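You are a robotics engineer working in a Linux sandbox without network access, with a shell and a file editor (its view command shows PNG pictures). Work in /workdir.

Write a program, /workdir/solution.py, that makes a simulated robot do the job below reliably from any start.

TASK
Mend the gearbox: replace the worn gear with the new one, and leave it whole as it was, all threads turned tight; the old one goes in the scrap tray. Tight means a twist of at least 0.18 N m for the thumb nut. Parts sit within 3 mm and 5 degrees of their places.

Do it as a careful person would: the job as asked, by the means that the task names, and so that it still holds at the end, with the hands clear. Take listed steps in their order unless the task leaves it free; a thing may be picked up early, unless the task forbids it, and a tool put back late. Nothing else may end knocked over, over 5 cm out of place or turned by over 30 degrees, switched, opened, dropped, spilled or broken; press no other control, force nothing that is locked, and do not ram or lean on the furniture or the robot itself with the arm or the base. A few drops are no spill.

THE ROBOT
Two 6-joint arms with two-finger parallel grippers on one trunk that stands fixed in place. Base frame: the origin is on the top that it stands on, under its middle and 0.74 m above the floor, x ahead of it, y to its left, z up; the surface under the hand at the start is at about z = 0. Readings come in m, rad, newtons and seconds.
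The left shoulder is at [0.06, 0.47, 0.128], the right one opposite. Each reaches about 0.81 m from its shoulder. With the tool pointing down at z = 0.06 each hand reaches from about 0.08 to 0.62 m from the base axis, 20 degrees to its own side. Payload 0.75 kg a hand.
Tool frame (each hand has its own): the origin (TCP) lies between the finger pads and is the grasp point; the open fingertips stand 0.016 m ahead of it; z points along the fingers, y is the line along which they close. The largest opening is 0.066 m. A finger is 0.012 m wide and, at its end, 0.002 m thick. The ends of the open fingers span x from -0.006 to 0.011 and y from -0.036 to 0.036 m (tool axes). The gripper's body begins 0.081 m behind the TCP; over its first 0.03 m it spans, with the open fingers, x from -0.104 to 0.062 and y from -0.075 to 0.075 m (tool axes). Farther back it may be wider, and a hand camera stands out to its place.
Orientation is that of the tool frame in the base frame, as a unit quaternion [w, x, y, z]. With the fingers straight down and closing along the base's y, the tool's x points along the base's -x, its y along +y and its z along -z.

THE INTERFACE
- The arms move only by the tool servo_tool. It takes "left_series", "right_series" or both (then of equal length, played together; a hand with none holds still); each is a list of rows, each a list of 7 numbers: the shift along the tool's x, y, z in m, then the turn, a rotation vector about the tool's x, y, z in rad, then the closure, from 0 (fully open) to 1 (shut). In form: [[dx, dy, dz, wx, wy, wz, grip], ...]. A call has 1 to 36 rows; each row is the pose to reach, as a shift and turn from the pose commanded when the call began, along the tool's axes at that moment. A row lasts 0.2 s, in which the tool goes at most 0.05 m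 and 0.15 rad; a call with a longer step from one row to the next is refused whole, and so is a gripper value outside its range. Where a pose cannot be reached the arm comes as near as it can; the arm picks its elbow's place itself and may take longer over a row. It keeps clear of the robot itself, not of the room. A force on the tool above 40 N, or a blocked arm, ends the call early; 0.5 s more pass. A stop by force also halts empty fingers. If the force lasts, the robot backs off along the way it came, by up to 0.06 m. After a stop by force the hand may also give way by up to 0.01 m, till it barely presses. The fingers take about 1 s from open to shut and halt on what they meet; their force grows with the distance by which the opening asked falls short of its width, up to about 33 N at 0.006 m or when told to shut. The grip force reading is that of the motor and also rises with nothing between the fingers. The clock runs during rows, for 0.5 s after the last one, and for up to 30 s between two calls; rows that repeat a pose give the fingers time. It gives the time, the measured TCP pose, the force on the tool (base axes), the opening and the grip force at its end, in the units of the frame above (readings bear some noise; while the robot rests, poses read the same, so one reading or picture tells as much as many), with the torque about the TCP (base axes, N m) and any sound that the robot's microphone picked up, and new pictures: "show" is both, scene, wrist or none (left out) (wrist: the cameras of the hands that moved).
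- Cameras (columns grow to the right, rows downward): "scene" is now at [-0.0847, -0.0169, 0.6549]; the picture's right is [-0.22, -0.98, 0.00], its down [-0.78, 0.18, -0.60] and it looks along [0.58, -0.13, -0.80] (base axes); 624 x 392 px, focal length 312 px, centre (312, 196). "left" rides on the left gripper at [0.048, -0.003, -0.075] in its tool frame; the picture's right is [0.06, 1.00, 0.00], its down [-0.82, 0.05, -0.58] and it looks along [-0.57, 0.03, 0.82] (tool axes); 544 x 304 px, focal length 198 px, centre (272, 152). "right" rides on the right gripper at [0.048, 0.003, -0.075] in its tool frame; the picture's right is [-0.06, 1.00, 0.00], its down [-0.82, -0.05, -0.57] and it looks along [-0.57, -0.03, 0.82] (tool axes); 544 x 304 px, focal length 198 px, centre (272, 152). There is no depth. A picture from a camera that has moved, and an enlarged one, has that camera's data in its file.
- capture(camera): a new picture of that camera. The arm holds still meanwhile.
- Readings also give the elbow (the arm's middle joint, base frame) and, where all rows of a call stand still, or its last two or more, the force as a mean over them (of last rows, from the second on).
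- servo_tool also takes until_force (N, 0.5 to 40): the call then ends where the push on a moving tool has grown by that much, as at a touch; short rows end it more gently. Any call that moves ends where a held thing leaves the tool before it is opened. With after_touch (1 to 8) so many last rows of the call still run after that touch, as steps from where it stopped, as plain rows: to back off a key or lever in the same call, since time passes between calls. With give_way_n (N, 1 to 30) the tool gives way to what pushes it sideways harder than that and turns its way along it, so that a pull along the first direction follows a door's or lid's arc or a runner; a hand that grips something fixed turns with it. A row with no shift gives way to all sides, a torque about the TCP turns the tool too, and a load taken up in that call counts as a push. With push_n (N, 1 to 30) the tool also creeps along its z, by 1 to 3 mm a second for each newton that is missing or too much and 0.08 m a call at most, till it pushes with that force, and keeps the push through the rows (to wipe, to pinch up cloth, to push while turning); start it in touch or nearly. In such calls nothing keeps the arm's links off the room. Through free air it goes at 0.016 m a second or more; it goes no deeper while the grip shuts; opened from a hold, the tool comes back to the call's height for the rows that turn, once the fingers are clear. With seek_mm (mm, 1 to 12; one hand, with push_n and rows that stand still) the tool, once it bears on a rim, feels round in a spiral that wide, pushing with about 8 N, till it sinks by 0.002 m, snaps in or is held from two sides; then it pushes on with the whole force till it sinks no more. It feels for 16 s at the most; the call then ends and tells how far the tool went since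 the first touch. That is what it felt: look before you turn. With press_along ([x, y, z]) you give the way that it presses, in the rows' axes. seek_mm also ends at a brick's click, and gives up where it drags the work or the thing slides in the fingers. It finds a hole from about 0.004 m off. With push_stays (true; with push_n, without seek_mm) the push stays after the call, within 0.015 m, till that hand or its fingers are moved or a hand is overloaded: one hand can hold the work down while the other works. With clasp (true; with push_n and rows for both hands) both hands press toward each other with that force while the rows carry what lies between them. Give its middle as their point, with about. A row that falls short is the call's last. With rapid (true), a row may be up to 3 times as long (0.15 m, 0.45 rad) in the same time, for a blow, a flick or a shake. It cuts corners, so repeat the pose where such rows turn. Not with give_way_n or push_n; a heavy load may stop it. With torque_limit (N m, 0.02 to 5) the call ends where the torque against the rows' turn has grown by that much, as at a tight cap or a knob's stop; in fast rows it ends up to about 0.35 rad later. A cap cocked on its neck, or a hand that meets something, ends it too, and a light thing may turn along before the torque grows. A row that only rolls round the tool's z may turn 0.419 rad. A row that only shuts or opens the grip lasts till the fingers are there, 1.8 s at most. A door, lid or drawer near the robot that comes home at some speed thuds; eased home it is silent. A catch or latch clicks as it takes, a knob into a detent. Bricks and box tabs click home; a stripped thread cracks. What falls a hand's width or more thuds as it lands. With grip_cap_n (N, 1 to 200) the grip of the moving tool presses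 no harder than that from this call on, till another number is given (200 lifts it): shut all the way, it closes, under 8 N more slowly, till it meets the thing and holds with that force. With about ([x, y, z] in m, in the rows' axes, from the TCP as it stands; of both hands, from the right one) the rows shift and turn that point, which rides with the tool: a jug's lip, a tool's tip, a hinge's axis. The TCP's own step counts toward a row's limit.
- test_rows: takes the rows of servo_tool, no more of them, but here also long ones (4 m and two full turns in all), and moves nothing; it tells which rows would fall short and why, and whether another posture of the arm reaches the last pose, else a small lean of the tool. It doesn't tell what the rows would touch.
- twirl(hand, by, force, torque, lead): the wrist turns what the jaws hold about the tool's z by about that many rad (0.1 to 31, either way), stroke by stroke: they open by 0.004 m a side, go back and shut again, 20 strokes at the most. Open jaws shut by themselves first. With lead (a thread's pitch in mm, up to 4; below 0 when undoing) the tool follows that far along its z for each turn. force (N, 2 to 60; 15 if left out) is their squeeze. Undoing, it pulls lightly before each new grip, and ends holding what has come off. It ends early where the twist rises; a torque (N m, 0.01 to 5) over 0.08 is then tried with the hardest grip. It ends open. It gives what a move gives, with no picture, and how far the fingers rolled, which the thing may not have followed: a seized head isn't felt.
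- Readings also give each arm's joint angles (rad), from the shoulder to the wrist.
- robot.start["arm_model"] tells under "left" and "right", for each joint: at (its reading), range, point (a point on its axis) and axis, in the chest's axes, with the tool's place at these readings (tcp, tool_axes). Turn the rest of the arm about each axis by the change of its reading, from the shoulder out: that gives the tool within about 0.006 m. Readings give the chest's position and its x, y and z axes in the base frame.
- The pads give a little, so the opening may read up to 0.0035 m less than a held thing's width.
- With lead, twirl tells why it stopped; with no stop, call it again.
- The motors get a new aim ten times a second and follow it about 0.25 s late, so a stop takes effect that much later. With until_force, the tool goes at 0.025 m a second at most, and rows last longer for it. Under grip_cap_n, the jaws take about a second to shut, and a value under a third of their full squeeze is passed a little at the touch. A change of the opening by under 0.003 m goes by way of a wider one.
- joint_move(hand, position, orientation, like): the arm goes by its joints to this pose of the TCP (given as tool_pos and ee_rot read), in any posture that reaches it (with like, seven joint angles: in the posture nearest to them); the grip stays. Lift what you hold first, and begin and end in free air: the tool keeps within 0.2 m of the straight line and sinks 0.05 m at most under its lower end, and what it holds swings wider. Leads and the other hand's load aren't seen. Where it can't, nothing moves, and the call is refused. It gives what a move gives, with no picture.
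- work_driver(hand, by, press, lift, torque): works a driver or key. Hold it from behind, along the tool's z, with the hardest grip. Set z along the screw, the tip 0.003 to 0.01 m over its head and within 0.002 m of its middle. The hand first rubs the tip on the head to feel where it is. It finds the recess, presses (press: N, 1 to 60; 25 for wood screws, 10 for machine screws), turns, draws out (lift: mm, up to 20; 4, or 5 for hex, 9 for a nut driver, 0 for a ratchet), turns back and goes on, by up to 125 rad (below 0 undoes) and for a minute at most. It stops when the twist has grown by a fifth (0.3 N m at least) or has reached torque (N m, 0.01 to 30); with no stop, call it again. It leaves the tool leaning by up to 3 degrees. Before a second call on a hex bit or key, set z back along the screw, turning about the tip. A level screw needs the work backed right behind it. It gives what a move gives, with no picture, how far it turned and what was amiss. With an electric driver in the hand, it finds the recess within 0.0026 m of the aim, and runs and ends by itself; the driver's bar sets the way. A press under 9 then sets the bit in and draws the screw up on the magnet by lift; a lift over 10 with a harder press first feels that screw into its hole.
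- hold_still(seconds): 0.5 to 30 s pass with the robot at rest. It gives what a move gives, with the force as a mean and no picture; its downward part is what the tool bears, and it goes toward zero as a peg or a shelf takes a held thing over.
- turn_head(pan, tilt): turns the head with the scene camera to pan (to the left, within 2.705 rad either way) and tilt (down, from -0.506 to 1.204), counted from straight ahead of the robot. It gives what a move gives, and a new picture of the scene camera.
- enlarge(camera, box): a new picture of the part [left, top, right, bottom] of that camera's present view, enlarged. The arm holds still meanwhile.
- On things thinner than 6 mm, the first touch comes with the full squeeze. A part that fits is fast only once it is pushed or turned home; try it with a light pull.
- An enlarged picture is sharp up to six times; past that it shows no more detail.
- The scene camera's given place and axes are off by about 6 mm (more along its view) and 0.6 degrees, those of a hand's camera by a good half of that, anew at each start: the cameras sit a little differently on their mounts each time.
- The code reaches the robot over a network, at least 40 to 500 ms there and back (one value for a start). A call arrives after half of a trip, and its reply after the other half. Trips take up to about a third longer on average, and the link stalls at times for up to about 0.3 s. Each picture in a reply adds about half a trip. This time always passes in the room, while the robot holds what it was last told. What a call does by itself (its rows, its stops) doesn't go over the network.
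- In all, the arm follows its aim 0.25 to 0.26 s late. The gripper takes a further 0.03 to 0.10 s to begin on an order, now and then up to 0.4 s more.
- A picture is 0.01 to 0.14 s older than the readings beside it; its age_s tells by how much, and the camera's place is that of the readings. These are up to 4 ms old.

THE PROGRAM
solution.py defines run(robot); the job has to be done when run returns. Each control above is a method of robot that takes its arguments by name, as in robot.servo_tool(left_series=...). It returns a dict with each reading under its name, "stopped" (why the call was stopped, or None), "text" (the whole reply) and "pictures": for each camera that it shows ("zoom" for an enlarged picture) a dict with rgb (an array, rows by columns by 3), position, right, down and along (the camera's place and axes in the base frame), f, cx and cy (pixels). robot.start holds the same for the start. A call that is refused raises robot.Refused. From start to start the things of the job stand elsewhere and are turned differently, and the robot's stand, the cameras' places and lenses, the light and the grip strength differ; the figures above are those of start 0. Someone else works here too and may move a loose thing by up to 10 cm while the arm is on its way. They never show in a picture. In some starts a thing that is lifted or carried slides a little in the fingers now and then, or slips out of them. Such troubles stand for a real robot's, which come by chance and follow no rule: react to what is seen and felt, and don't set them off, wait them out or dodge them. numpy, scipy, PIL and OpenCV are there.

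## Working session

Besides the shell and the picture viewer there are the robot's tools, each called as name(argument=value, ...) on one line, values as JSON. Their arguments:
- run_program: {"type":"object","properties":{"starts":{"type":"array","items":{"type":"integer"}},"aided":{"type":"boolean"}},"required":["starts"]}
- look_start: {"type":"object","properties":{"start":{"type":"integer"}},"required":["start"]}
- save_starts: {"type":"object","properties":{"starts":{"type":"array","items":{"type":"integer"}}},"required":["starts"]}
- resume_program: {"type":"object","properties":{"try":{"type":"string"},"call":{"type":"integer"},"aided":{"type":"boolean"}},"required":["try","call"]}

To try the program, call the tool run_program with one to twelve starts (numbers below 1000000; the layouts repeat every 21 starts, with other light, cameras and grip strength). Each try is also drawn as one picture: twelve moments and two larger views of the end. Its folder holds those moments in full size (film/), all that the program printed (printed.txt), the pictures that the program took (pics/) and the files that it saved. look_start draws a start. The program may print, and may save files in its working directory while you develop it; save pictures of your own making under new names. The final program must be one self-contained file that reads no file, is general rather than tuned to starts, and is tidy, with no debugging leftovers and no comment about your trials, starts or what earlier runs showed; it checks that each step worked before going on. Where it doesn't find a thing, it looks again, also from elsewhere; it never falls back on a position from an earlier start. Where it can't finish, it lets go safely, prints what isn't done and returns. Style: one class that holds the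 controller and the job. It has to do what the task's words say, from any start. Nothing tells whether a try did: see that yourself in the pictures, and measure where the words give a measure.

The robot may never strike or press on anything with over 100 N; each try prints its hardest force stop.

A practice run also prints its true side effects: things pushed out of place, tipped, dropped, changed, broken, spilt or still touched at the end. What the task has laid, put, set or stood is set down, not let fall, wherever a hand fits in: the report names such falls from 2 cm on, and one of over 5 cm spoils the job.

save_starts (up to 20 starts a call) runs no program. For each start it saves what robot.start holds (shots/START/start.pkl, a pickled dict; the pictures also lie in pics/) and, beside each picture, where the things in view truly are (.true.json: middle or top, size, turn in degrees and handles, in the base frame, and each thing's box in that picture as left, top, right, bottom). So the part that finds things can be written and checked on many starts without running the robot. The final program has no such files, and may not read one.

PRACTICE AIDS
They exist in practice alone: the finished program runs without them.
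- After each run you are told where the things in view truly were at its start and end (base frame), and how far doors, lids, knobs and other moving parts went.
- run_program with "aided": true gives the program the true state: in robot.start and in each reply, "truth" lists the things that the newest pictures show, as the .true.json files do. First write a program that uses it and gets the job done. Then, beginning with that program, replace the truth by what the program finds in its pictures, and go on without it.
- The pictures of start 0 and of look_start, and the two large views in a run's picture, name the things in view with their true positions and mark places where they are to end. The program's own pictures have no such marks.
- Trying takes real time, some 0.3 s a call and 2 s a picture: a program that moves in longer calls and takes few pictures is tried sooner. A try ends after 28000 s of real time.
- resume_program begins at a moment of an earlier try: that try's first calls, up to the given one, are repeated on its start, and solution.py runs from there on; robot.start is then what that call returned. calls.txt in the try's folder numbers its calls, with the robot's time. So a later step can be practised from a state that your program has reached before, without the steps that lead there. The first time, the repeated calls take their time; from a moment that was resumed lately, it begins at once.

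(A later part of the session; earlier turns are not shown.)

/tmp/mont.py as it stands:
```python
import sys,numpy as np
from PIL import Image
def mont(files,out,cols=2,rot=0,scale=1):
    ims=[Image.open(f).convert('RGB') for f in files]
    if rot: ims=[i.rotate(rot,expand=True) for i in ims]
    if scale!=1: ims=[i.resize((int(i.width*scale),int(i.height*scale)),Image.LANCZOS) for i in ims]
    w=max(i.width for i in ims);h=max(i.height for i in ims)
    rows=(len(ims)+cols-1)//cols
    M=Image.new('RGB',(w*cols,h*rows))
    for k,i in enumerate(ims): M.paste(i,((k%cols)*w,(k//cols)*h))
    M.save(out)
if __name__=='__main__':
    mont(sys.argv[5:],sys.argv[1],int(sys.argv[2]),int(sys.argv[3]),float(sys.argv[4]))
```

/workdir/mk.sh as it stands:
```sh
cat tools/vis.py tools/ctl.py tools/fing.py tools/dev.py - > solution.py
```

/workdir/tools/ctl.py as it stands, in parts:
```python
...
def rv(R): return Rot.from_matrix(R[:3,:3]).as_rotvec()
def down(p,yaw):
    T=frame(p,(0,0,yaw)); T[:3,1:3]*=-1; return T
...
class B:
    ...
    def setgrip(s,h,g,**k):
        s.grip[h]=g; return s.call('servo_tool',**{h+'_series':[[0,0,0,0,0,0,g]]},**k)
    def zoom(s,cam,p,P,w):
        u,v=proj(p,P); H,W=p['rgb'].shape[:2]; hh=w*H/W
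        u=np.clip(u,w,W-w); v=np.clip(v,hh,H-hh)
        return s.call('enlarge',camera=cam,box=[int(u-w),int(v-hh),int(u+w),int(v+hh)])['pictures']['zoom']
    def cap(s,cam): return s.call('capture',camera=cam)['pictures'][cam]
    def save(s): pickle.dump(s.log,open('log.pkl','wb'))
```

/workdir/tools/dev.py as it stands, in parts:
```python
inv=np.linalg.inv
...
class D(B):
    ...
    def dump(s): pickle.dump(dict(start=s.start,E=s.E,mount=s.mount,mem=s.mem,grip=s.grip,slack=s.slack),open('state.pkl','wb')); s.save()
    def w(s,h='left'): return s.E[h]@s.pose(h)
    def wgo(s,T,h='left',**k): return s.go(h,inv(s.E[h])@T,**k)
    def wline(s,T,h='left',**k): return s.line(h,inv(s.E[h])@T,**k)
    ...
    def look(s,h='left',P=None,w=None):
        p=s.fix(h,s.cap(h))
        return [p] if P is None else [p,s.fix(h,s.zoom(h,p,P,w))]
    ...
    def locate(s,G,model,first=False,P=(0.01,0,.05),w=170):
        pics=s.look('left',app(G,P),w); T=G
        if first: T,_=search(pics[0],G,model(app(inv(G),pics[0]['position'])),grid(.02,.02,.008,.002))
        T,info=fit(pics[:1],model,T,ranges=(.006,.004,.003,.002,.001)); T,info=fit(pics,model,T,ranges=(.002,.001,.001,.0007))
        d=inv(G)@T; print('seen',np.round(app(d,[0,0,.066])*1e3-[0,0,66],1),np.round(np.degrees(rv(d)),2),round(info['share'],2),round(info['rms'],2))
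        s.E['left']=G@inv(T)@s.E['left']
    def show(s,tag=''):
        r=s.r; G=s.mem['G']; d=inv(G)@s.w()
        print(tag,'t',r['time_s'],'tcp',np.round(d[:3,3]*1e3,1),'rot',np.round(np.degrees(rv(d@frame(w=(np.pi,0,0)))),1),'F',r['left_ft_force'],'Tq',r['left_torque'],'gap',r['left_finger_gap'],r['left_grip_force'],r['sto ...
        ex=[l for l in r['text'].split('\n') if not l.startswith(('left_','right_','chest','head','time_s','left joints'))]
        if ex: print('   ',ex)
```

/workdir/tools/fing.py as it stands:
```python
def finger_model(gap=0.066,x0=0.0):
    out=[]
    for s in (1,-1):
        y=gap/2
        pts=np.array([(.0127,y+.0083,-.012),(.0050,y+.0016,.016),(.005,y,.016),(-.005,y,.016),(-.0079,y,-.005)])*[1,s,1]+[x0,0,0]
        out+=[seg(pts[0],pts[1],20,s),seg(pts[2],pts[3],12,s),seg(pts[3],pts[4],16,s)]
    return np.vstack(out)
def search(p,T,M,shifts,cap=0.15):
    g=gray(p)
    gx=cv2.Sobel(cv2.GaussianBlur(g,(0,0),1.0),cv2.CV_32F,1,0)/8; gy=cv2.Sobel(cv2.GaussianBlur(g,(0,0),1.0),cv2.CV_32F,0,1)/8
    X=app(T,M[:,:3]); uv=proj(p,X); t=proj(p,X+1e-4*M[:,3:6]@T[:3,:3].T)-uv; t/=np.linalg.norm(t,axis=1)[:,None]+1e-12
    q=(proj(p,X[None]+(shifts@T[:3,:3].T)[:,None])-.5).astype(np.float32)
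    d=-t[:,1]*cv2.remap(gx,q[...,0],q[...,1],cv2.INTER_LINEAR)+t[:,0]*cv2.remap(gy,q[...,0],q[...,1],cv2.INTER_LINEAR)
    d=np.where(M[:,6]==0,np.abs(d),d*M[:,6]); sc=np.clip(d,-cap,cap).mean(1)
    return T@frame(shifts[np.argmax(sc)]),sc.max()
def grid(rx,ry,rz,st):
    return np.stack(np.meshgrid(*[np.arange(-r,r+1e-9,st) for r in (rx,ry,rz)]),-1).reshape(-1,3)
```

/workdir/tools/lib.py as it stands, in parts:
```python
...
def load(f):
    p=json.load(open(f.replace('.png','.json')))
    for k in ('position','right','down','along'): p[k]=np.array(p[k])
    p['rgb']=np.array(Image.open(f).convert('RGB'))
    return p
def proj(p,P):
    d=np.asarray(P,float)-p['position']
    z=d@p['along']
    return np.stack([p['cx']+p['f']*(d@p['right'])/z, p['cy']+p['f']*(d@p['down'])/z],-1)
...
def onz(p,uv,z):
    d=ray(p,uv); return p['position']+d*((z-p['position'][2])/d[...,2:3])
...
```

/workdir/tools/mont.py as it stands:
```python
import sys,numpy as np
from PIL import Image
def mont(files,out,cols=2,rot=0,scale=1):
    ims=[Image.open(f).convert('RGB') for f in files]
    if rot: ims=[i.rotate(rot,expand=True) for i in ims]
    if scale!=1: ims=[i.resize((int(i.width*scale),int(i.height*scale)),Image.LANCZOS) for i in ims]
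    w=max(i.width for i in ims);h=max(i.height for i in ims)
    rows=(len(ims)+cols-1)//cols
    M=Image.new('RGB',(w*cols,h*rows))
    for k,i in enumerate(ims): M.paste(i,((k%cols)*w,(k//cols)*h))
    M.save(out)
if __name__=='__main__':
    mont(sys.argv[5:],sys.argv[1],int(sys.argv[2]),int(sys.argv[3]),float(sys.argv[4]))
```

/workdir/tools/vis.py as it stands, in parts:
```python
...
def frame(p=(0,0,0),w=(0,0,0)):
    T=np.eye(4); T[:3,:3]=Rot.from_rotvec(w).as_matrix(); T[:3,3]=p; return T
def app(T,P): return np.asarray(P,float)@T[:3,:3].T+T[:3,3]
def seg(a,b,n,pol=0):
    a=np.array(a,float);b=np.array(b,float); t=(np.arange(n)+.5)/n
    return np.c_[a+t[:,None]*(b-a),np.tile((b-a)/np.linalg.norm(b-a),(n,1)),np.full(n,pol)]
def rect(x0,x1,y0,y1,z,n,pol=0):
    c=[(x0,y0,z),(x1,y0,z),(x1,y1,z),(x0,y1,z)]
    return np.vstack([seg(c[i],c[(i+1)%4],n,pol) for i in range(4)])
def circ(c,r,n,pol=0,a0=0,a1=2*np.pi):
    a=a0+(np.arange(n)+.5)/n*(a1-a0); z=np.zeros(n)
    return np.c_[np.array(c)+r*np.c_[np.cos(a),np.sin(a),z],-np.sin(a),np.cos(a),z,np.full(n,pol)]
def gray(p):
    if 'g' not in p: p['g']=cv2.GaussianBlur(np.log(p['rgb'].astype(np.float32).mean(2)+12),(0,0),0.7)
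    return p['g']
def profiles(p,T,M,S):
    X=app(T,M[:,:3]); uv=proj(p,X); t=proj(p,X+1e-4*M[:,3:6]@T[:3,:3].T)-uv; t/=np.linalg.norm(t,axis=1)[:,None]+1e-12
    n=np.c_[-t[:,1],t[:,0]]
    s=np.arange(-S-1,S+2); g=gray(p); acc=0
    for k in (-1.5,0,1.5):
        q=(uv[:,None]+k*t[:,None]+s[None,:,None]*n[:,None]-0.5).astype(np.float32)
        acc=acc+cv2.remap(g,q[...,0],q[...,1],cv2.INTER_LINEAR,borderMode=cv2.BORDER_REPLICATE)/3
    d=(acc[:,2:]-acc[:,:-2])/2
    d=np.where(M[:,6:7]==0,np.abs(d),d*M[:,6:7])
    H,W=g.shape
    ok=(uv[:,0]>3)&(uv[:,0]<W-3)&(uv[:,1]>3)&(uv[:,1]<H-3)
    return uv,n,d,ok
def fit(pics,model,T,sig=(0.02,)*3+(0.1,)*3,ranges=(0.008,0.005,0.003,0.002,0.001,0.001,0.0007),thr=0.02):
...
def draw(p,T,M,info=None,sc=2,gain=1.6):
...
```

resume_program(try="runs/009_start0", call=27, aided=true)

```text
start 0: the program ran to its end; ended at 304 s after 9 calls; force stops 0; side effects: drive nut is still touched; picture: runs/010_start0/film.png
truly, at the start (base frame, m): gear middle [0.204, 0.034, 0.013], turned -172.0 degrees; gear cover middle [0.389, 0.049, 0.035], turned 135.0 degrees; thumb nut middle [0.389, 0.049, 0.066], turned 135.0 degrees; scrap tray top [0.541, -0.136, 0.004], turned 118.0 degrees; paper cup middle [0.279, -0.039, 0.056], turned 120.0 degrees; leaflet middle [0.202, -0.226, 0.133], turned 136.0 degrees; drive housing middle [0.418, 0.02, 0.036], turned 135.0 degrees; scrap tray middle [0.541, -0.136, 0.014], turned 118.0 degrees
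truly, at the end (base frame, m): gear middle [0.204, 0.034, 0.013], turned -172.0 degrees; gear cover middle [0.389, 0.055, 0.035], turned 131.0 degrees; thumb nut middle [0.386, 0.054, 0.082], turned 159.0 degrees; scrap tray top [0.541, -0.136, 0.004], turned 118.0 degrees; drive housing middle [0.417, 0.024, 0.036], turned 131.0 degrees; paper cup middle [0.279, -0.039, 0.056], turned 120.0 degrees; leaflet middle [0.202, -0.226, 0.133], turned 136.0 degrees; scrap tray middle [0.541, -0.136, 0.014], turned 118.0 degrees
resumed t 288.7 tcp [ 3.5 -5.2 77.1] rot [ -1.4   0.1 152.5] F [-0.1, 0.0, -0.2] Tq [-0.01, 0.05, 0.0] gap 0.0654 0.0 None
    ['fingers rolled: -9.25', 'strokes: 4']
left [ 0.5  1.6 -2.1] [ 0.5  0.6 -1.1] [ 0.3 -0.2 -2.8] [ 0.3   0.03 -0.14] 
at t 296.5 tcp [-0.3 -0.1 80.2] rot [-0.2 -0.2 -0.1] F [-1.6, 1.4, 0.6] Tq [0.05, 0.03, -0.03] gap 0.0393 0.1 None
    {'name': 'thumb nut', 'centre': [0.39, 0.055, 0.072], 'size': [0.026, 0.026, 0.016], 'yaw': 164.0, 'tilt': 0, 'foot_top_z': [0.064, 0.08]}
shut t 297.9 tcp [-1.2 -4.7 79.9] rot [-0.6 -0.4  0.5] F [0.3, 2.8, 1.2] Tq [-0.03, -0.08, 0.01] gap 0.0248 22.6 None
    {'name': 'thumb nut', 'centre': [0.389, 0.055, 0.072], 'size': [0.026, 0.026, 0.016], 'yaw': 159.0, 'tilt': 0, 'foot_top_z': [0.064, 0.08]}
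pull t 299.1 tcp [-1.1 -4.8 81.8] rot [-0.6 -0.4  0.5] F [-0.1, 3.1, -0.9] Tq [-0.01, -0.08, 0.0] gap 0.0248 22.5 None
    {'name': 'thumb nut', 'centre': [0.389, 0.055, 0.074], 'size': [0.026, 0.026, 0.016], 'yaw': 159.0, 'tilt': 0, 'foot_top_z': [0.066, 0.082]}
pull t 300.3 tcp [-0.9 -4.4 83.3] rot [-0.6 -0.7  0.5] F [0.1, 2.5, 0.8] Tq [-0.04, -0.06, -0.01] gap 0.0248 22.4 None
    {'name': 'thumb nut', 'centre': [0.389, 0.055, 0.075], 'size': [0.026, 0.026, 0.016], 'yaw': 159.0, 'tilt': 0, 'foot_top_z': [0.067, 0.083]}
pull t 301.5 tcp [-1.  -4.5 85.2] rot [-0.6 -0.7  0.5] F [0.0, 1.8, -1.9] Tq [-0.03, -0.07, 0.02] gap 0.0248 22.6 None
    {'name': 'thumb nut', 'centre': [0.389, 0.055, 0.077], 'size': [0.026, 0.026, 0.016], 'yaw': 159.0, 'tilt': 0, 'foot_top_z': [0.069, 0.085]}
pull t 302.7 tcp [ 0.1 -1.  86.8] rot [-0.3 -1.   0.2] F [-2.2, 2.0, -0.8] Tq [-0.03, -0.01, -0.01] gap 0.0248 22.5 None
    {'name': 'thumb nut', 'centre': [0.386, 0.054, 0.079], 'size': [0.026, 0.026, 0.016], 'yaw': 159.0, 'tilt': 1, 'foot_top_z': [0.071, 0.087]}
pull t 303.9 tcp [ 0.2 -1.  89.7] rot [-0.4 -1.   0.2] F [-1.6, 1.6, -0.1] Tq [-0.02, -0.02, 0.01] gap 0.0248 23.0 None
    {'name': 'thumb nut', 'centre': [0.386, 0.054, 0.082], 'size': [0.026, 0.026, 0.016], 'yaw': 159.0, 'tilt': 1, 'foot_top_z': [0.074, 0.09]}
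```

```bash
cd /workdir; sh mk.sh <<'E'
def run(robot):
    b=D(robot,'/workdir/runs/009_start0/state.pkl'); G=b.mem['G']; b.show('resumed')
    def tr(*names):
        for t in b.r.get('truth',[]):
            if t['name'] in names: print('   ',t['name'],t['centre'],t['yaw'],t['tilt'])
    def scene(P,w=55):
        p=b.cap('scene'); b.zoom('scene',p,P,w)
    b.grip['left']=0.0
    b.wgo(G@down([0,0,.105],0),it=2); b.locate(G,closed_model,True);b.wgo(G@down([0,0,.105],0),it=2); b.locate(G,closed_model)
    b.grip['left']=0.4
    b.wgo(G@down([0,0,.083],0),it=3); b.show('at')
    b.setgrip('left',1.0,grip_cap_n=15); b.show('shut')
    b.wline(G@down([0,0,.11],0),step=0.004,show='wrist'); b.show('lifted'); tr('thumb nut')
    b.look('left',app(b.w(),[0,0,.01]),50); scene(app(G,[0,0,.07]))
    y=np.radians(135)
    b.wgo(down([.22,.12,.11],y),it=1); b.wgo(down([.22,.12,.03],y),it=2)
    b.wline(down([.22,.12,.005],y),step=0.002,until_force=5,show='wrist'); b.show('touch'); tr('thumb nut')
    b.setgrip('left',0.3); b.wgo(down([.22,.12,.06],y),it=1); b.grip['left']=0.
    b.look('left',[.22,.12,0.01],50)
    b.wgo(down([.22,.12,.12],y),it=1)
    b.wgo(G@down([0,0,.11],0),it=2); b.locate(G,closed_model,True)
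    b.wgo(G@down([0,0,.085],0),it=3); b.locate(G,closed_model)
    b.wgo(G@down([0,0,.08],0),it=3); b.wline(G@down([0,0,.055],0),step=0.005,until_force=8); b.show('at cover')
    b.setgrip('left',1.0,grip_cap_n=25); b.show('shut'); b.look('left')
    b.wline(G@down([0,0,.135],0),step=0.005,show='wrist'); b.show('lifted'); tr('gear cover','drive housing')
    scene(app(G,[0,0,.06]),70)
    b.wgo(down([.18,.22,.13],y),it=1); b.wgo(down([.18,.22,.06],y),it=2)
    b.wline(down([.18,.22,.03],y),step=0.002,until_force=5,show='wrist'); b.show('touch'); tr('gear cover')
    b.setgrip('left',0.); b.wline(down([.18,.22,.13],y),step=0.01)
    scene(app(G,[-.02,0,.03]),55); scene(app(G,[.01,0,.03]),33)
    for P,yaw in (([.02,0,.125],0),([.0,0,.09],0),([.035,0,.07],0),([0,0,.1],1.2),([0,0,.1],-1.2),([-.05,0,.11],0)):
        b.wgo(G@down(P,yaw),it=2,show='wrist'); b.look('left',app(G,[0,0,.025]),136)
    print(b.r['truth'])
    b.dump()
E
```

```text
(no output)
```

resume_program(try="runs/009_start0", call=27, aided=true)

```text
start 0: the program ran to its end; ended at 366 s after 76 calls; force stops 0; side effects: none; picture: runs/011_start0/film.png
truly, at the start (base frame, m): gear middle [0.204, 0.034, 0.013], turned -172.0 degrees; gear cover middle [0.389, 0.049, 0.035], turned 135.0 degrees; thumb nut middle [0.389, 0.049, 0.066], turned 135.0 degrees; scrap tray top [0.541, -0.136, 0.004], turned 118.0 degrees; paper cup middle [0.279, -0.039, 0.056], turned 120.0 degrees; leaflet middle [0.202, -0.226, 0.133], turned 136.0 degrees; drive housing middle [0.418, 0.02, 0.036], turned 135.0 degrees; scrap tray middle [0.541, -0.136, 0.014], turned 118.0 degrees
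truly, at the end (base frame, m): brass pinion middle [0.412, 0.029, 0.039], turned 132.0 degrees; gear middle [0.204, 0.034, 0.013], turned -172.0 degrees; blue double gear middle [0.39, 0.055, 0.036], turned 132.0 degrees; gear cover middle [0.186, 0.228, 0.023], turned 132.0 degrees; thumb nut middle [0.216, 0.132, 0.008], turned 162.0 degrees; worn gear middle [0.367, 0.081, 0.031], turned 132.0 degrees; scrap tray top [0.541, -0.136, 0.004], turned 118.0 degrees; drive housing middle [0.417, 0.024, 0.036], turned 131.0 degrees; paper cup middle [0.279, -0.039, 0.056], turned 120.0 degrees; leaflet middle [0.202, -0.226, 0.133], turned 136.0 degrees; scrap tray middle [0.541, -0.136, 0.014], turned 118.0 degrees
ing [0.417, 0.024, 0.036] 131.0 0
left [-0.3  0.8  3.2] [-0.49 -0.89 -0.21] 
left [-1.1  0.4 -2.2] [ 0.7 -0.2  1. ] [-0.17 -0.15  0.02] 
touch t 338.9 tcp [267.5  26.8  30.9] rot [-0.2 -0.1  0.1] F [0.1, 0.3, 0.9] Tq [-0.15, -0.05, -0.02] gap 0.0573 22.2 stopped in row 16 (left hand): the force on the tool changed by as much as was asked; the commanded pose now lies on the row's line, as far along as the tool got
    ["stopped in row 16 (left hand): the force on the tool changed by as much as was asked; the commanded pose now lies on the row's line, as far along as the tool got"]
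    gear cover [0.184, 0.229, 0.027] 132.0 4
left [-0.6 -2.4 -4.9] [-0.1 -0.8 -0.4] [ 0.22  0.18 -0.08] 
left [1.4 1.  0.1] [ 0.5 -0.4 -1.7] [-0.4   0.19 -0.07] 
left [-1.4 -0.3  1.5] [-0.9 -0.1  0.5] [ 0.13 -0.03 -0.09] 
left [1.3 1.2 0.5] [-0.1 -1.   1. ] [ 0.15 -0.34  0.19] 
left [-0.3  2.4 -1.9] [ 2.4  0.4 -0.8] [ 0.15 -0.11 -0.29] 
left [-13.9  10.9 -15.3] [-10.3  13.6   3.5] [-0.81 -0.51  0.17] 
[{'name': 'brass pinion', 'centre': [0.412, 0.029, 0.039], 'size': [0.027, 0.027, 0.015], 'yaw': 132.0, 'tilt': 0, 'foot_top_z': [0.031, 0.046]}, {'name': 'gear', 'centre': [0.204, 0.034, 0.013], 'size': [0.047, 0.047, 0.026], 'yaw': -172.0, 'tilt': 0, 'foot_top_z': [0.0, 0.026]}, {'name': 'blue double gear', 'centre': [0.39, 0.055, 0.036], 'size': [0.047, 0.047, 0.035], 'yaw': 132.0, 'tilt': 0, 'foot_top_z': [0.018, 0.053]}, {'name': 'gear cover', 'centre': [0.186, 0.228, 0.023], 'size': [0.128, 0.058, 0.046], 'yaw': 132.0, 'tilt': 0, 'foot_top_z': [0.0, 0.046]}, {'name': 'thumb nut', 'centre': [0.216, 0.132, 0.008], 'size': [0.026, 0.026, 0.016], 'yaw': 162.0, 'tilt': 0, 'foot_top_z': [0.0, 0.016]}, {'name': 'worn gear', 'centre': [0.367, 0.081, 0.031], 'size': [0.047, 0.047, 0.026], 'yaw': 132.0, 'tilt': 0, 'foot_top_z': [0.018, 0.044]}, {'name': 'scrap tray', 'top': [0.541, -0.136, 0.004], 'size': [0.104, 0.084], 'yaw': 118.0}, {'name': 'drive housing', 'centre': [0.417, 0.024, 0.036], 'size': [0.227, 0.072, 0.071], 'yaw': 131.0, 'tilt': 0, 'foot_top_z': [0.0, 0.071]}, {'name': 'paper cup', 'centre': [0.279, -0.039, 0.056], 'size': [0.09, 0.088, 0.112], 'yaw': 120.0, 'tilt': 0, 'foot_top_z': [0.0, 0.112]}, {'name': 'leaflet', 'centre': [0.202, -0.226, 0.133], 'size': [0.42, 0.193, 0.265], 'yaw': 136.0, 'tilt': 0, 'foot_top_z': [0.0, 0.265]}, {'name': 'scrap tray', 'centre':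 [0.541, -0.136, 0.014], 'size': [0.11, 0.09, 0.028], 'yaw': 118.0, 'tilt': 0, 'foot_top_z': [0.0, 0.028]}]
```

```bash
cd /workdir; grep -v '^left \[' runs/011_start0/printed.txt | cut -c1-220 | head -24; ls runs/011_start0/pics | grep zoom.png | tr '\n' ' '; python3 tools/mont.py pics/a.png 3 0 1 $(ls runs/011_start0/pics/*zoom.png | tail -n 9)
```

```text
resumed t 288.7 tcp [ 3.5 -5.2 77.1] rot [ -1.4   0.1 152.5] F [-0.1, 0.0, -0.2] Tq [-0.01, 0.05, 0.0] gap 0.0654 0.0 None
    ['fingers rolled: -9.25', 'strokes: 4']
seen [ 1.3 -1.6  6. ] [-2.05 -6.17 -1.79] 0.79 0.36
seen [ 0.5 -0.2 -0.3] [-0.34  0.51 -0.39] 0.71 0.27
at t 300.8 tcp [-0.4 -0.8 84.9] rot [-0.1  0.2  0. ] F [1.7, -2.2, -0.1] Tq [0.01, 0.08, -0.01] gap 0.0394 0.1 None
shut t 302.4 tcp [-0.5 -3.2 87.2] rot [-0.1  0.4  0.5] F [-0.7, 1.0, 0.5] Tq [-0.06, 0.02, 0.0] gap 0.0252 12.3 None
lifted t 304.2 tcp [  0.1   0.4 107.8] rot [0.1 0.1 0. ] F [-2.3, 4.3, -2.1] Tq [0.01, -0.07, 0.0] gap 0.0252 13.3 None
    thumb nut [0.388, 0.051, 0.093] 163.0 1
touch t 311.6 tcp [168.6  69.2   7.1] rot [ 0.1  0.1 -0.1] F [0.6, -0.2, 0.3] Tq [0.01, 0.06, 0.05] gap 0.0252 12.7 None
    thumb nut [0.216, 0.132, 0.01] 162.0 1
seen [ 0.7 -0.2 -0.8] [ 0.54  1.13 -0.37] 0.71 0.26
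seen [-1.  -1.1 -2.5] [0.77 1.08 0.01] 0.7 0.25
at cover t 324.4 tcp [-0.2  0.7 57.6] rot [0.4 0.  0. ] F [0.4, -0.3, 1.1] Tq [0.02, 0.01, -0.05] gap 0.0659 0.0 None
shut t 325.6 tcp [ 0.  -1.4 56.2] rot [0.3 0.1 0.3] F [1.2, -0.6, 4.5] Tq [0.17, -0.11, -0.08] gap 0.0574 22.8 None
lifted t 329.5 tcp [ -0.4   1.3 135.6] rot [ 0.   0.1 -0.2] F [-3.1, 3.1, -1.1] Tq [-0.03, -0.01, 0.01] gap 0.0574 22.6 None
    gear cover [0.392, 0.048, 0.114] 131.0 0
    drive housing [0.417, 0.024, 0.036] 131.0 0
touch t 338.9 tcp [267.5  26.8  30.9] rot [-0.2 -0.1  0.1] F [0.1, 0.3, 0.9] Tq [-0.15, -0.05, -0.02] gap 0.0573 22.2 stopped in row 16 (left hand): the force on the tool changed by as much as was asked; the commanded po
    ["stopped in row 16 (left hand): the force on the tool changed by as much as was asked; the commanded pose now lies on the row's line, as far along as the tool got"]
    gear cover [0.184, 0.229, 0.027] 132.0 4
[{'name': 'brass pinion', 'centre': [0.412, 0.029, 0.039], 'size': [0.027, 0.027, 0.015], 'yaw': 132.0, 'tilt': 0, 'foot_top_z': [0.031, 0.046]}, {'name': 'gear', 'centre': [0.204, 0.034, 0.013], 'size': [0.047, 0.047, 0
039_zoom.png 043_zoom.png 051_zoom.png 053_zoom.png 061_zoom.png 066_zoom.png 070_zoom.png 079_zoom.png 087_zoom.png 089_zoom.png 093_zoom.png 097_zoom.png 101_zoom.png 105_zoom.png 110_zoom.png 114_zoom.png 
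```

View /workdir/pics/a.png

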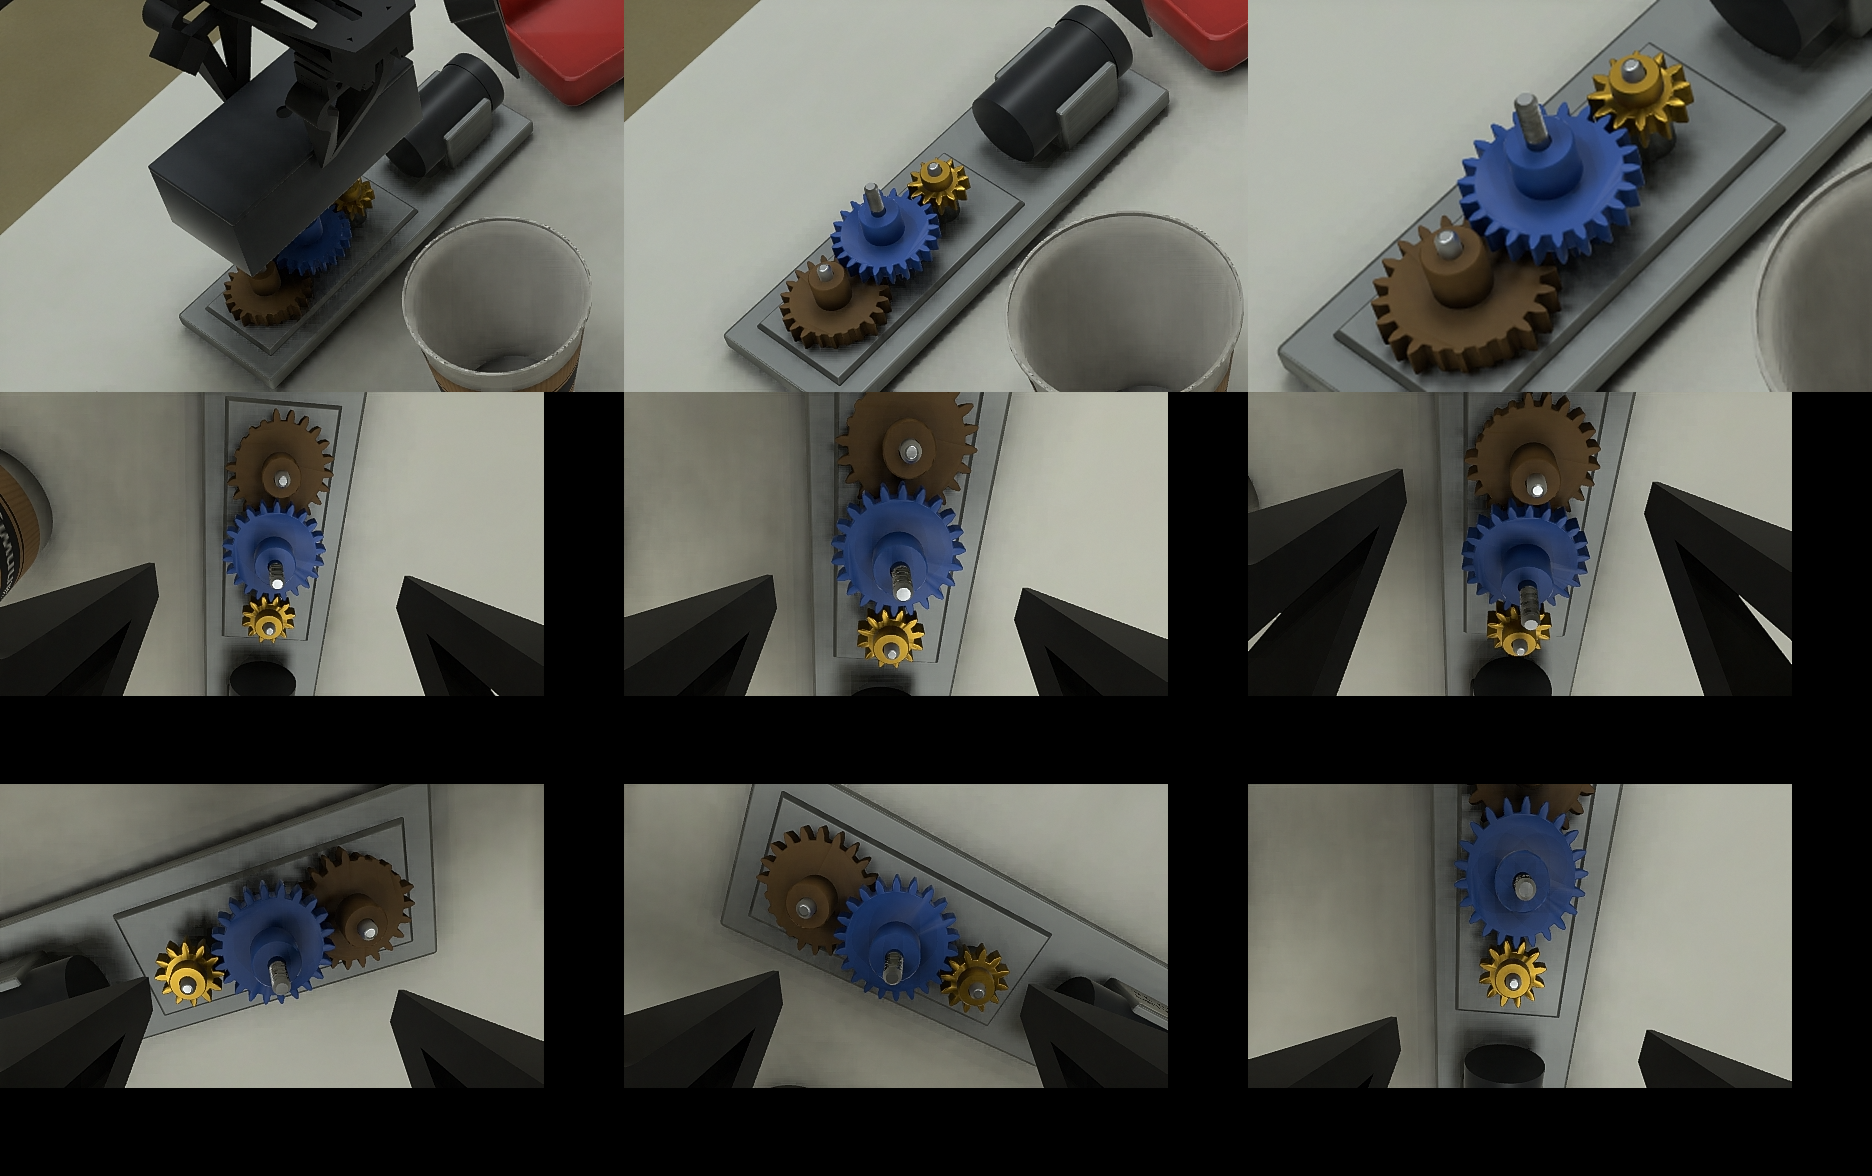

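```bash
cd /workdir; python3 - <<'E'
import sys; sys.path.insert(0,'tools')
from lib import *
d='runs/011_start0/pics/'
import os
print([f for f in sorted(os.listdir(d)) if f.endswith('left.png')])
g=lambda f:np.clip(255*(np.array(Image.open(d+f).convert('RGB'))/255.*1.2)**0.7,0,255).astype(np.uint8)
a=np.hstack([g('105_zoom.png'),g('110_zoom.png')]); a=cv2.resize(a,None,fx=1.5,fy=1.5,interpolation=cv2.INTER_CUBIC)
b=np.hstack([g('104_left.png'),g('051_zoom.png'),g('061_zoom.png')])
Image.fromarray(np.vstack([a,b])).save('pics/a.png')
E
```

```text
['038_left.png', '042_left.png', '048_left.png', '050_left.png', '057_left.png', '060_left.png', '065_left.png', '069_left.png', '076_left.png', '077_left.png', '083_left.png', '090_left.png', '091_left.png', '092_left.png', '094_left.png', '095_left.png', '096_left.png', '098_left.png', '099_left.png', '100_left.png', '102_left.png', '103_left.png', '104_left.png', '106_left.png', '107_left.png', '109_left.png', '111_left.png', '112_left.png', '113_left.png']
```

View /workdir/pics/a.png

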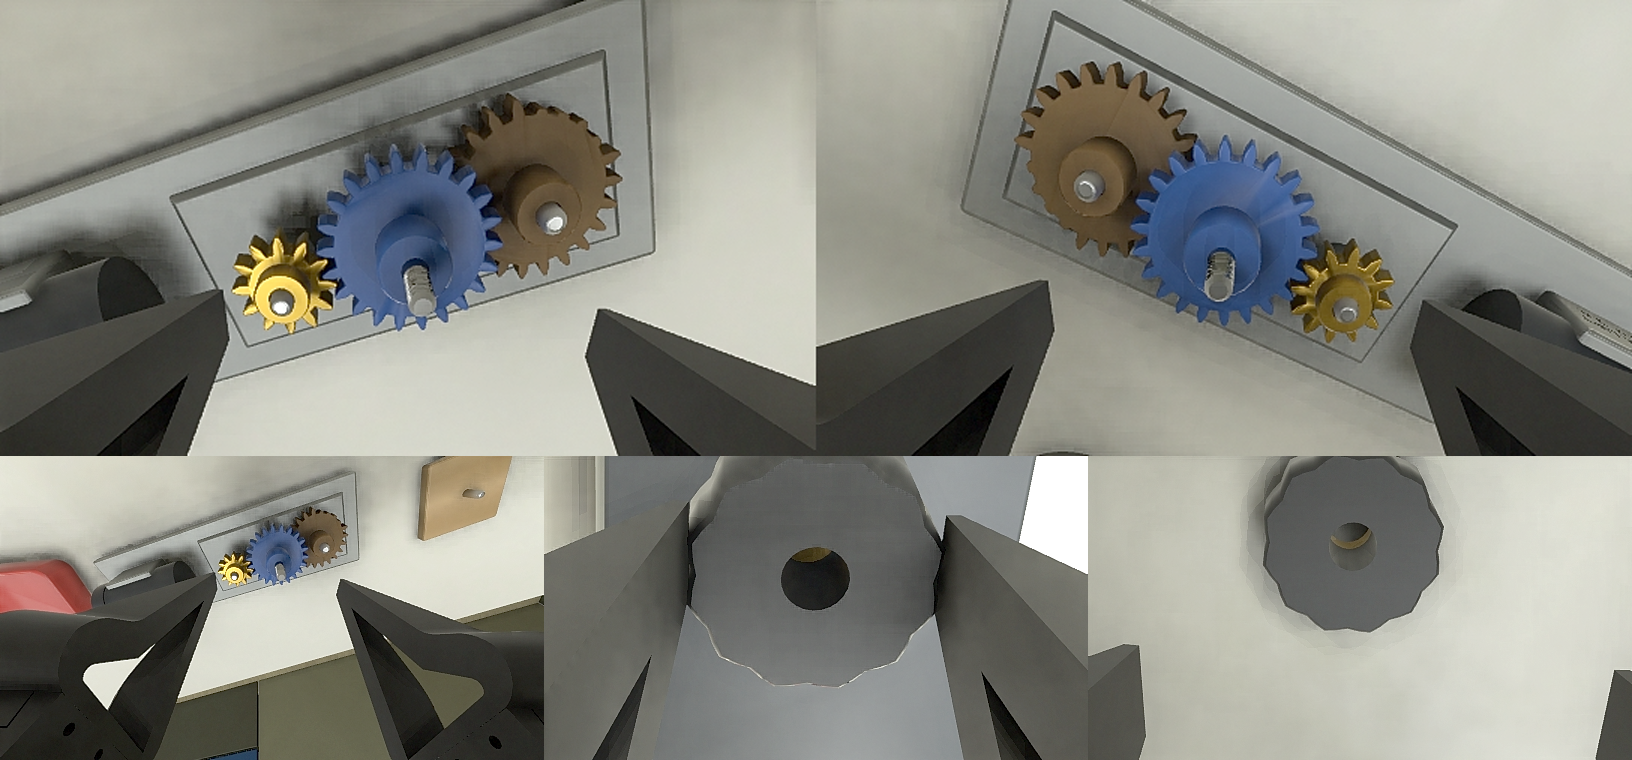

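```bash
cd /workdir; cat > /tmp/ba0.py <<'E'
import sys; sys.path.insert(0,'tools')
from lib import *; from vis import *
from scipy.optimize import least_squares
d='runs/011_start0/pics/'
# hand-picked points (montage coordinates -> picture coordinates)
V={'087':(load(d+'087_zoom.png'),{'stud':(247.5,187),'w':(200.5,269),'b':(310,166),'PT+-':(216,381),'PT++':(134,322),'PB--':(400,203),'PT-+':(321,154)}),
'105':(load(d+'105_zoom.png'),{k:(v[0]/1.5,v[1]/1.5) for k,v in {'stud':(423,305),'w':(553,219),'b':(282,303),'PB--':(170,196),'PB+-':(606,49),'PT++':(619,238),'PT-+':(246,347),'Q++':(656,255)}.items()}),
'110':(load(d+'110_zoom.png'),{k:((v[0]-816)/1.5,v[1]/1.5) for k,v in {'stud':(1215,292),'w':(1087,188),'b':(1347,314),'PB++':(1054,10),'PB-+':(1458,227),'PT--':(1363,362),'PT+-':(997,201),'Q+-':(961,209)}.items()})}
for n,(p,pts) in V.items():
    G=frame([.39,.055,0],[0,0,np.radians(131.5)])
    A=np.array([pts[k] for k in('stud','w','b')])
    X=np.array([[0,0,.071],[.0343,0,.05],[-.0343,0,.05]])
    r=least_squares(lambda x:np.r_[(proj(p,app(G@frame(x[:3],x[3:]),X))-A).ravel(),x[3:]*100],np.zeros(6)); T=G@frame(r.x[:3],r.x[3:]); print(n,r.x,r.fun[:6])
    q=dict(p); Ti=np.linalg.inv(T); q['position']=app(Ti,p['position'])
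    for k in('right','down','along'): q[k]=Ti[:3,:3]@p[k]
    for k,uv in pts.items():
        if k[0] in 'PQ': print('  ',k,onz(q,uv,.016 if k[1]=='T' else .012)*1e3)
E
python3 /tmp/ba0.py
```

```text
087 [ 0.001  -0.005  -0.0125  0.     -0.0008  0.0015] [-0.165   0.2692 -0.0165 -0.1743  0.1896 -0.0993]
   PT+- [59.9416 24.6857 16.    ]
   PT++ [ 59.3898 -25.997   16.    ]
   PB-- [-60.8055  23.7476  12.    ]
   PT-+ [-58.8324 -23.2169  16.    ]
105 [ 0.0047 -0.0095 -0.0081  0.0095 -0.0035  0.0135] [ 0.5065 -1.8308  0.1711  1.5751 -0.7685  0.4747]
   PB-- [-60.8778  24.2036  12.    ]
   PB+- [62.6327 25.0377 12.    ]
   PT++ [ 61.4055 -26.0615  16.    ]
   PT-+ [-59.7109 -25.5783  16.    ]
   Q++ [ 74.0461 -37.4846  12.    ]
110 [-0.0029  0.0025 -0.0074 -0.0069 -0.0012  0.0128] [ 0.8256 -0.8117 -0.2765 -0.1791 -0.6835  1.1665]
   PB++ [ 61.463  -24.1076  12.    ]
   PB-+ [-61.0696 -25.1132  12.    ]
   PT-- [-60.537   23.7824  16.    ]
   PT+- [61.4352 27.8317 16.    ]
   Q+- [71.8119 37.0511 12.    ]
```

```bash
cd /workdir; python3 - <<'E'
s=open('tools/vis.py').read()
s=s.replace("""    s=np.arange(-S-1,S+2); g=gray(p); acc=0
""","""    K=int(np.clip(round(0.0014*p['f']/np.linalg.norm(X.mean(0)-p['position'])),2,12))
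    s=np.arange(-S-K,S+K+1); g=gray(p); acc=0
""").replace("""    d=(acc[:,2:]-acc[:,:-2])/2
    d=np.where(M[:,6:7]==0,np.abs(d),d*M[:,6:7])
""","""    L=acc.shape[1]; d=(acc[:,K+1:L-K+1]-acc[:,K-1:L-K-1])/2
    sm=cv2.GaussianBlur(acc,(0,1),K*0.35,sigmaY=1e-3)
    a,c,m=sm[:,:L-2*K],sm[:,2*K:],sm[:,K:L-K]
    ridge=((a+c)/2-m-0.25*np.abs(a-c))/2
    d=np.where(M[:,6:7]==2,ridge,np.where(M[:,6:7]==0,np.abs(d),d*M[:,6:7]))
""")
open('tools/vis.py','w').write(s)
E
cat > /tmp/ba.py <<'E'
import sys; sys.path.insert(0,'tools')
from lib import *
for f in ('vis','ctl','fing'): exec(open(f'tools/{f}.py').read())
from scipy.optimize import least_squares
d='runs/011_start0/pics/'
names=['px','py','pz','qx1','qx0','qy','qz','sx','sz','sr','tz','tr','bz','br','wz','wr','uz','ur']
par0=np.array([.0608,.0252,.0145,.072,-.155,.036,.011,.0343,.050,.002,.071,.002,.046,.006,.044,.008,.053,.008])
def hid(X,eye):
    h=np.zeros(len(X),bool)
    for cx,r,z in((.0343,.025,.028),(.0343,.025,.018),(0,.025,.041),(0,.025,.031),(-.0343,.015,.041),(-.0343,.015,.031),(-.0343,.008,.02),(0,.009,.053),(0,.004,.06),(0,.004,.07),(0,.004,.065)):
        t=(z-X[:,2])/(eye[2]-X[:,2]); P=X+t[:,None]*(eye-X)
        h|=(t>1e-3)&(np.hypot(P[:,0]-cx,P[:,1])<r)
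    for z in(.03,.04,.05,.06,.07):
        t=(z-X[:,2])/(eye[2]-X[:,2]); P=X+t[:,None]*(eye-X)
        h|=(t>0)&(np.abs(P[:,1])<.027)&(P[:,0]<-.075)&(P[:,0]>-.155)
    return h
def mk(v,eye=None):
    px,py,pz,qx1,qx0,qy,qz,sx,sz,sr,tz,tr,bz,br,wz,wr,uz,ur=v
    c=[(qx0,-qy),(qx1,-qy),(qx1,qy),(qx0,qy)]; see=[eye[1]<-.036,eye[0]>.072,eye[1]>.036,eye[0]<-.155]
    out=[rect(-px,px,-py,py,pz,40,2)]
    for i in range(4):
        if not see[i]: out.append(seg((*c[i],qz),(*c[(i+1)%4],qz),(60,20)[i%2],1))
    out+=[circ((-sx,0,bz),br,24,0),circ((sx,0,wz),wr,24,0),circ((0,0,uz),ur,24,0),circ((0,0,tz),tr,12,0),circ((sx,0,sz),sr,12,0)]
    return np.vstack(out)
G=frame([.39,.055,0],[0,0,np.radians(131.5)])
views=[[f'{a}.png' for a in v] for v in (['087_zoom','089_zoom'],['092_left','093_zoom'],['096_left','097_zoom'],['100_left','101_zoom'],['104_left','105_zoom'],['109_left','110_zoom'],['113_left','114_zoom'])]
views=[[load(d+f) for f in v] for v in views]
import colorsys
def blob(p,lo,hi):
    hsv=cv2.cvtColor(p['rgb'],cv2.COLOR_RGB2HSV); m=((hsv[...,0]>lo)&(hsv[...,0]<hi)&(hsv[...,1]>120)&(hsv[...,2]>50)).astype(np.uint8)
    n,l,st,c=cv2.connectedComponentsWithStats(m); return c[1+np.argmax(st[1:,4])]
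Ts=[]; par=par0.copy()
for v in views:
    P=onz(v[1],blob(v[1],100,125),.04); T=G.copy(); T[:2,3]=P[:2]; T[2,3]=0
    if v is not views[0]: T[:3,3]+=(P-v[1]['position'])*0.005/np.linalg.norm(P-v[1]['position'])
    else: T=G@frame([0.001,-0.005,-0.0125])
    Ts.append(T)
for rnd in range(4):
    O=[]
    for i,v in enumerate(views):
        eye=app(np.linalg.inv(Ts[i]),v[0]['position']); M=mk(par,eye); keep=~hid(M[:,:3],eye)
        Ts[i],info=fit(v,M[keep],Ts[i],ranges=(.005,.004,.003,.002,.0015,.001) if rnd==0 else (.001,.001))
        for p,X,m,n,S,_ in info['obs']:
            if p['f']<250: continue
            idx=np.array([np.argmin(np.abs(M[:,:3]-x).sum(1)) for x in X]); O.append((i,eye,p,idx,m,n))
        print(i,round(info['share'],2),round(info['rms'],2),end=' | ')
        if rnd==3 and i in(0,4,2,5): Image.fromarray(draw(v[1],Ts[i],M[keep],info,1.5,1.2)).save(f'/tmp/v{i}.png')
    def res(x):
        pr=par0+x[:len(par0)]; r=[x[:len(par0)]/np.where(np.isin(names,['qy','bz','wz','uz']),0.0001,0.003)]
        for i,eye,p,idx,m,n in O:
            dx=x[len(par0)+6*i:][:6]; r.append(((proj(p,app(Ts[i]@frame(dx[:3],dx[3:]),mk(pr,eye)[idx,:3]))-m)*n).sum(1))
        return np.concatenate(r)
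    r=least_squares(res,np.r_[par-par0,np.zeros(6*len(views))],loss='cauchy',f_scale=0.5,x_scale=1e-3,max_nfev=15); par=par0+r.x[:len(par0)]
    for i in range(len(views)): dx=r.x[len(par0)+6*i:][:6]; Ts[i]=Ts[i]@frame(dx[:3],dx[3:])
    print(); print(dict(zip(names,np.round(par*1e3,2).tolist())))
for T in Ts: dd=np.linalg.inv(G)@T; print(app(dd,[0,0,.05])*1e3,np.degrees(rv(dd)))
pickle.dump((views,Ts),open('/tmp/ba.pkl','wb'))
E
python3 /tmp/ba.py; python3 tools/mont.py pics/a.png 2 0 0.9 /tmp/v0.png /tmp/v2.png /tmp/v4.png /tmp/v5.png
```

```text
0 0.65 0.39 | 1 0.58 0.47 | 2 0.59 0.42 | 3 0.58 0.36 | 4 0.51 0.47 | 5 0.49 0.44 | 6 0.69 0.51 | 
{'px': 60.88, 'py': 25.28, 'pz': 13.76, 'qx1': 71.74, 'qx0': -155.0, 'qy': 36.0, 'qz': 11.86, 'sx': 34.52, 'sz': 50.0, 'sr': 2.07, 'tz': 71.13, 'tr': 2.06, 'bz': 46.0, 'br': 6.13, 'wz': 44.01, 'wr': 7.97, 'uz': 52.99, 'ur': 8.12}
0 0.77 0.31 | 1 0.59 0.47 | 2 0.61 0.38 | 3 0.58 0.33 | 4 0.48 0.38 | 5 0.49 0.49 | 6 0.68 0.49 | 
{'px': 61.08, 'py': 25.39, 'pz': 13.5, 'qx1': 72.09, 'qx0': -155.03, 'qy': 36.0, 'qz': 12.13, 'sx': 34.72, 'sz': 50.18, 'sr': 2.01, 'tz': 71.56, 'tr': 2.14, 'bz': 45.98, 'br': 6.28, 'wz': 44.28, 'wr': 7.88, 'uz': 53.0, 'ur': 8.29}
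0 0.82 0.3 | 1 0.59 0.46 | 2 0.62 0.38 | 3 0.57 0.32 | 4 0.49 0.4 | 5 0.63 0.48 | 6 0.7 0.49 | 
{'px': 61.0, 'py': 25.42, 'pz': 13.59, 'qx1': 72.18, 'qx0': -154.96, 'qy': 36.0, 'qz': 12.46, 'sx': 34.77, 'sz': 50.4, 'sr': 1.92, 'tz': 71.97, 'tr': 2.13, 'bz': 45.99, 'br': 6.35, 'wz': 44.58, 'wr': 7.77, 'uz': 53.01, 'ur': 8.43}
0 0.89 0.31 | 1 0.59 0.46 | 2 0.61 0.39 | 3 0.56 0.33 | 4 0.5 0.43 | 5 0.64 0.44 | 6 0.71 0.49 | 
{'px': 61.12, 'py': 25.46, 'pz': 13.51, 'qx1': 72.32, 'qx0': -154.99, 'qy': 36.0, 'qz': 12.83, 'sx': 34.82, 'sz': 50.32, 'sr': 1.91, 'tz': 72.08, 'tr': 2.11, 'bz': 46.0, 'br': 6.41, 'wz': 44.57, 'wr': 7.79, 'uz': 52.99, 'ur': 8.51}
[ -3.485  -12.3887  26.4984] [ 0.4634 -0.0848 -0.2402]
[ 0.7177 -5.2535 42.3876] [-0.9166  0.0069  1.3855]
[ 0.2397 -4.7701 42.002 ] [-0.9286 -0.343   1.4388]
[-0.7456 -5.5374 41.9487] [-1.6932 -0.3407  1.6122]
[ 3.6635 -7.2925 42.4389] [-2.6741 -1.8711  1.8567]
[-2.0433 -0.0361 41.1446] [3.9726 0.7377 1.5243]
[-2.4935 -4.3503 42.1354] [-1.2618 -0.1387  1.1855]
```

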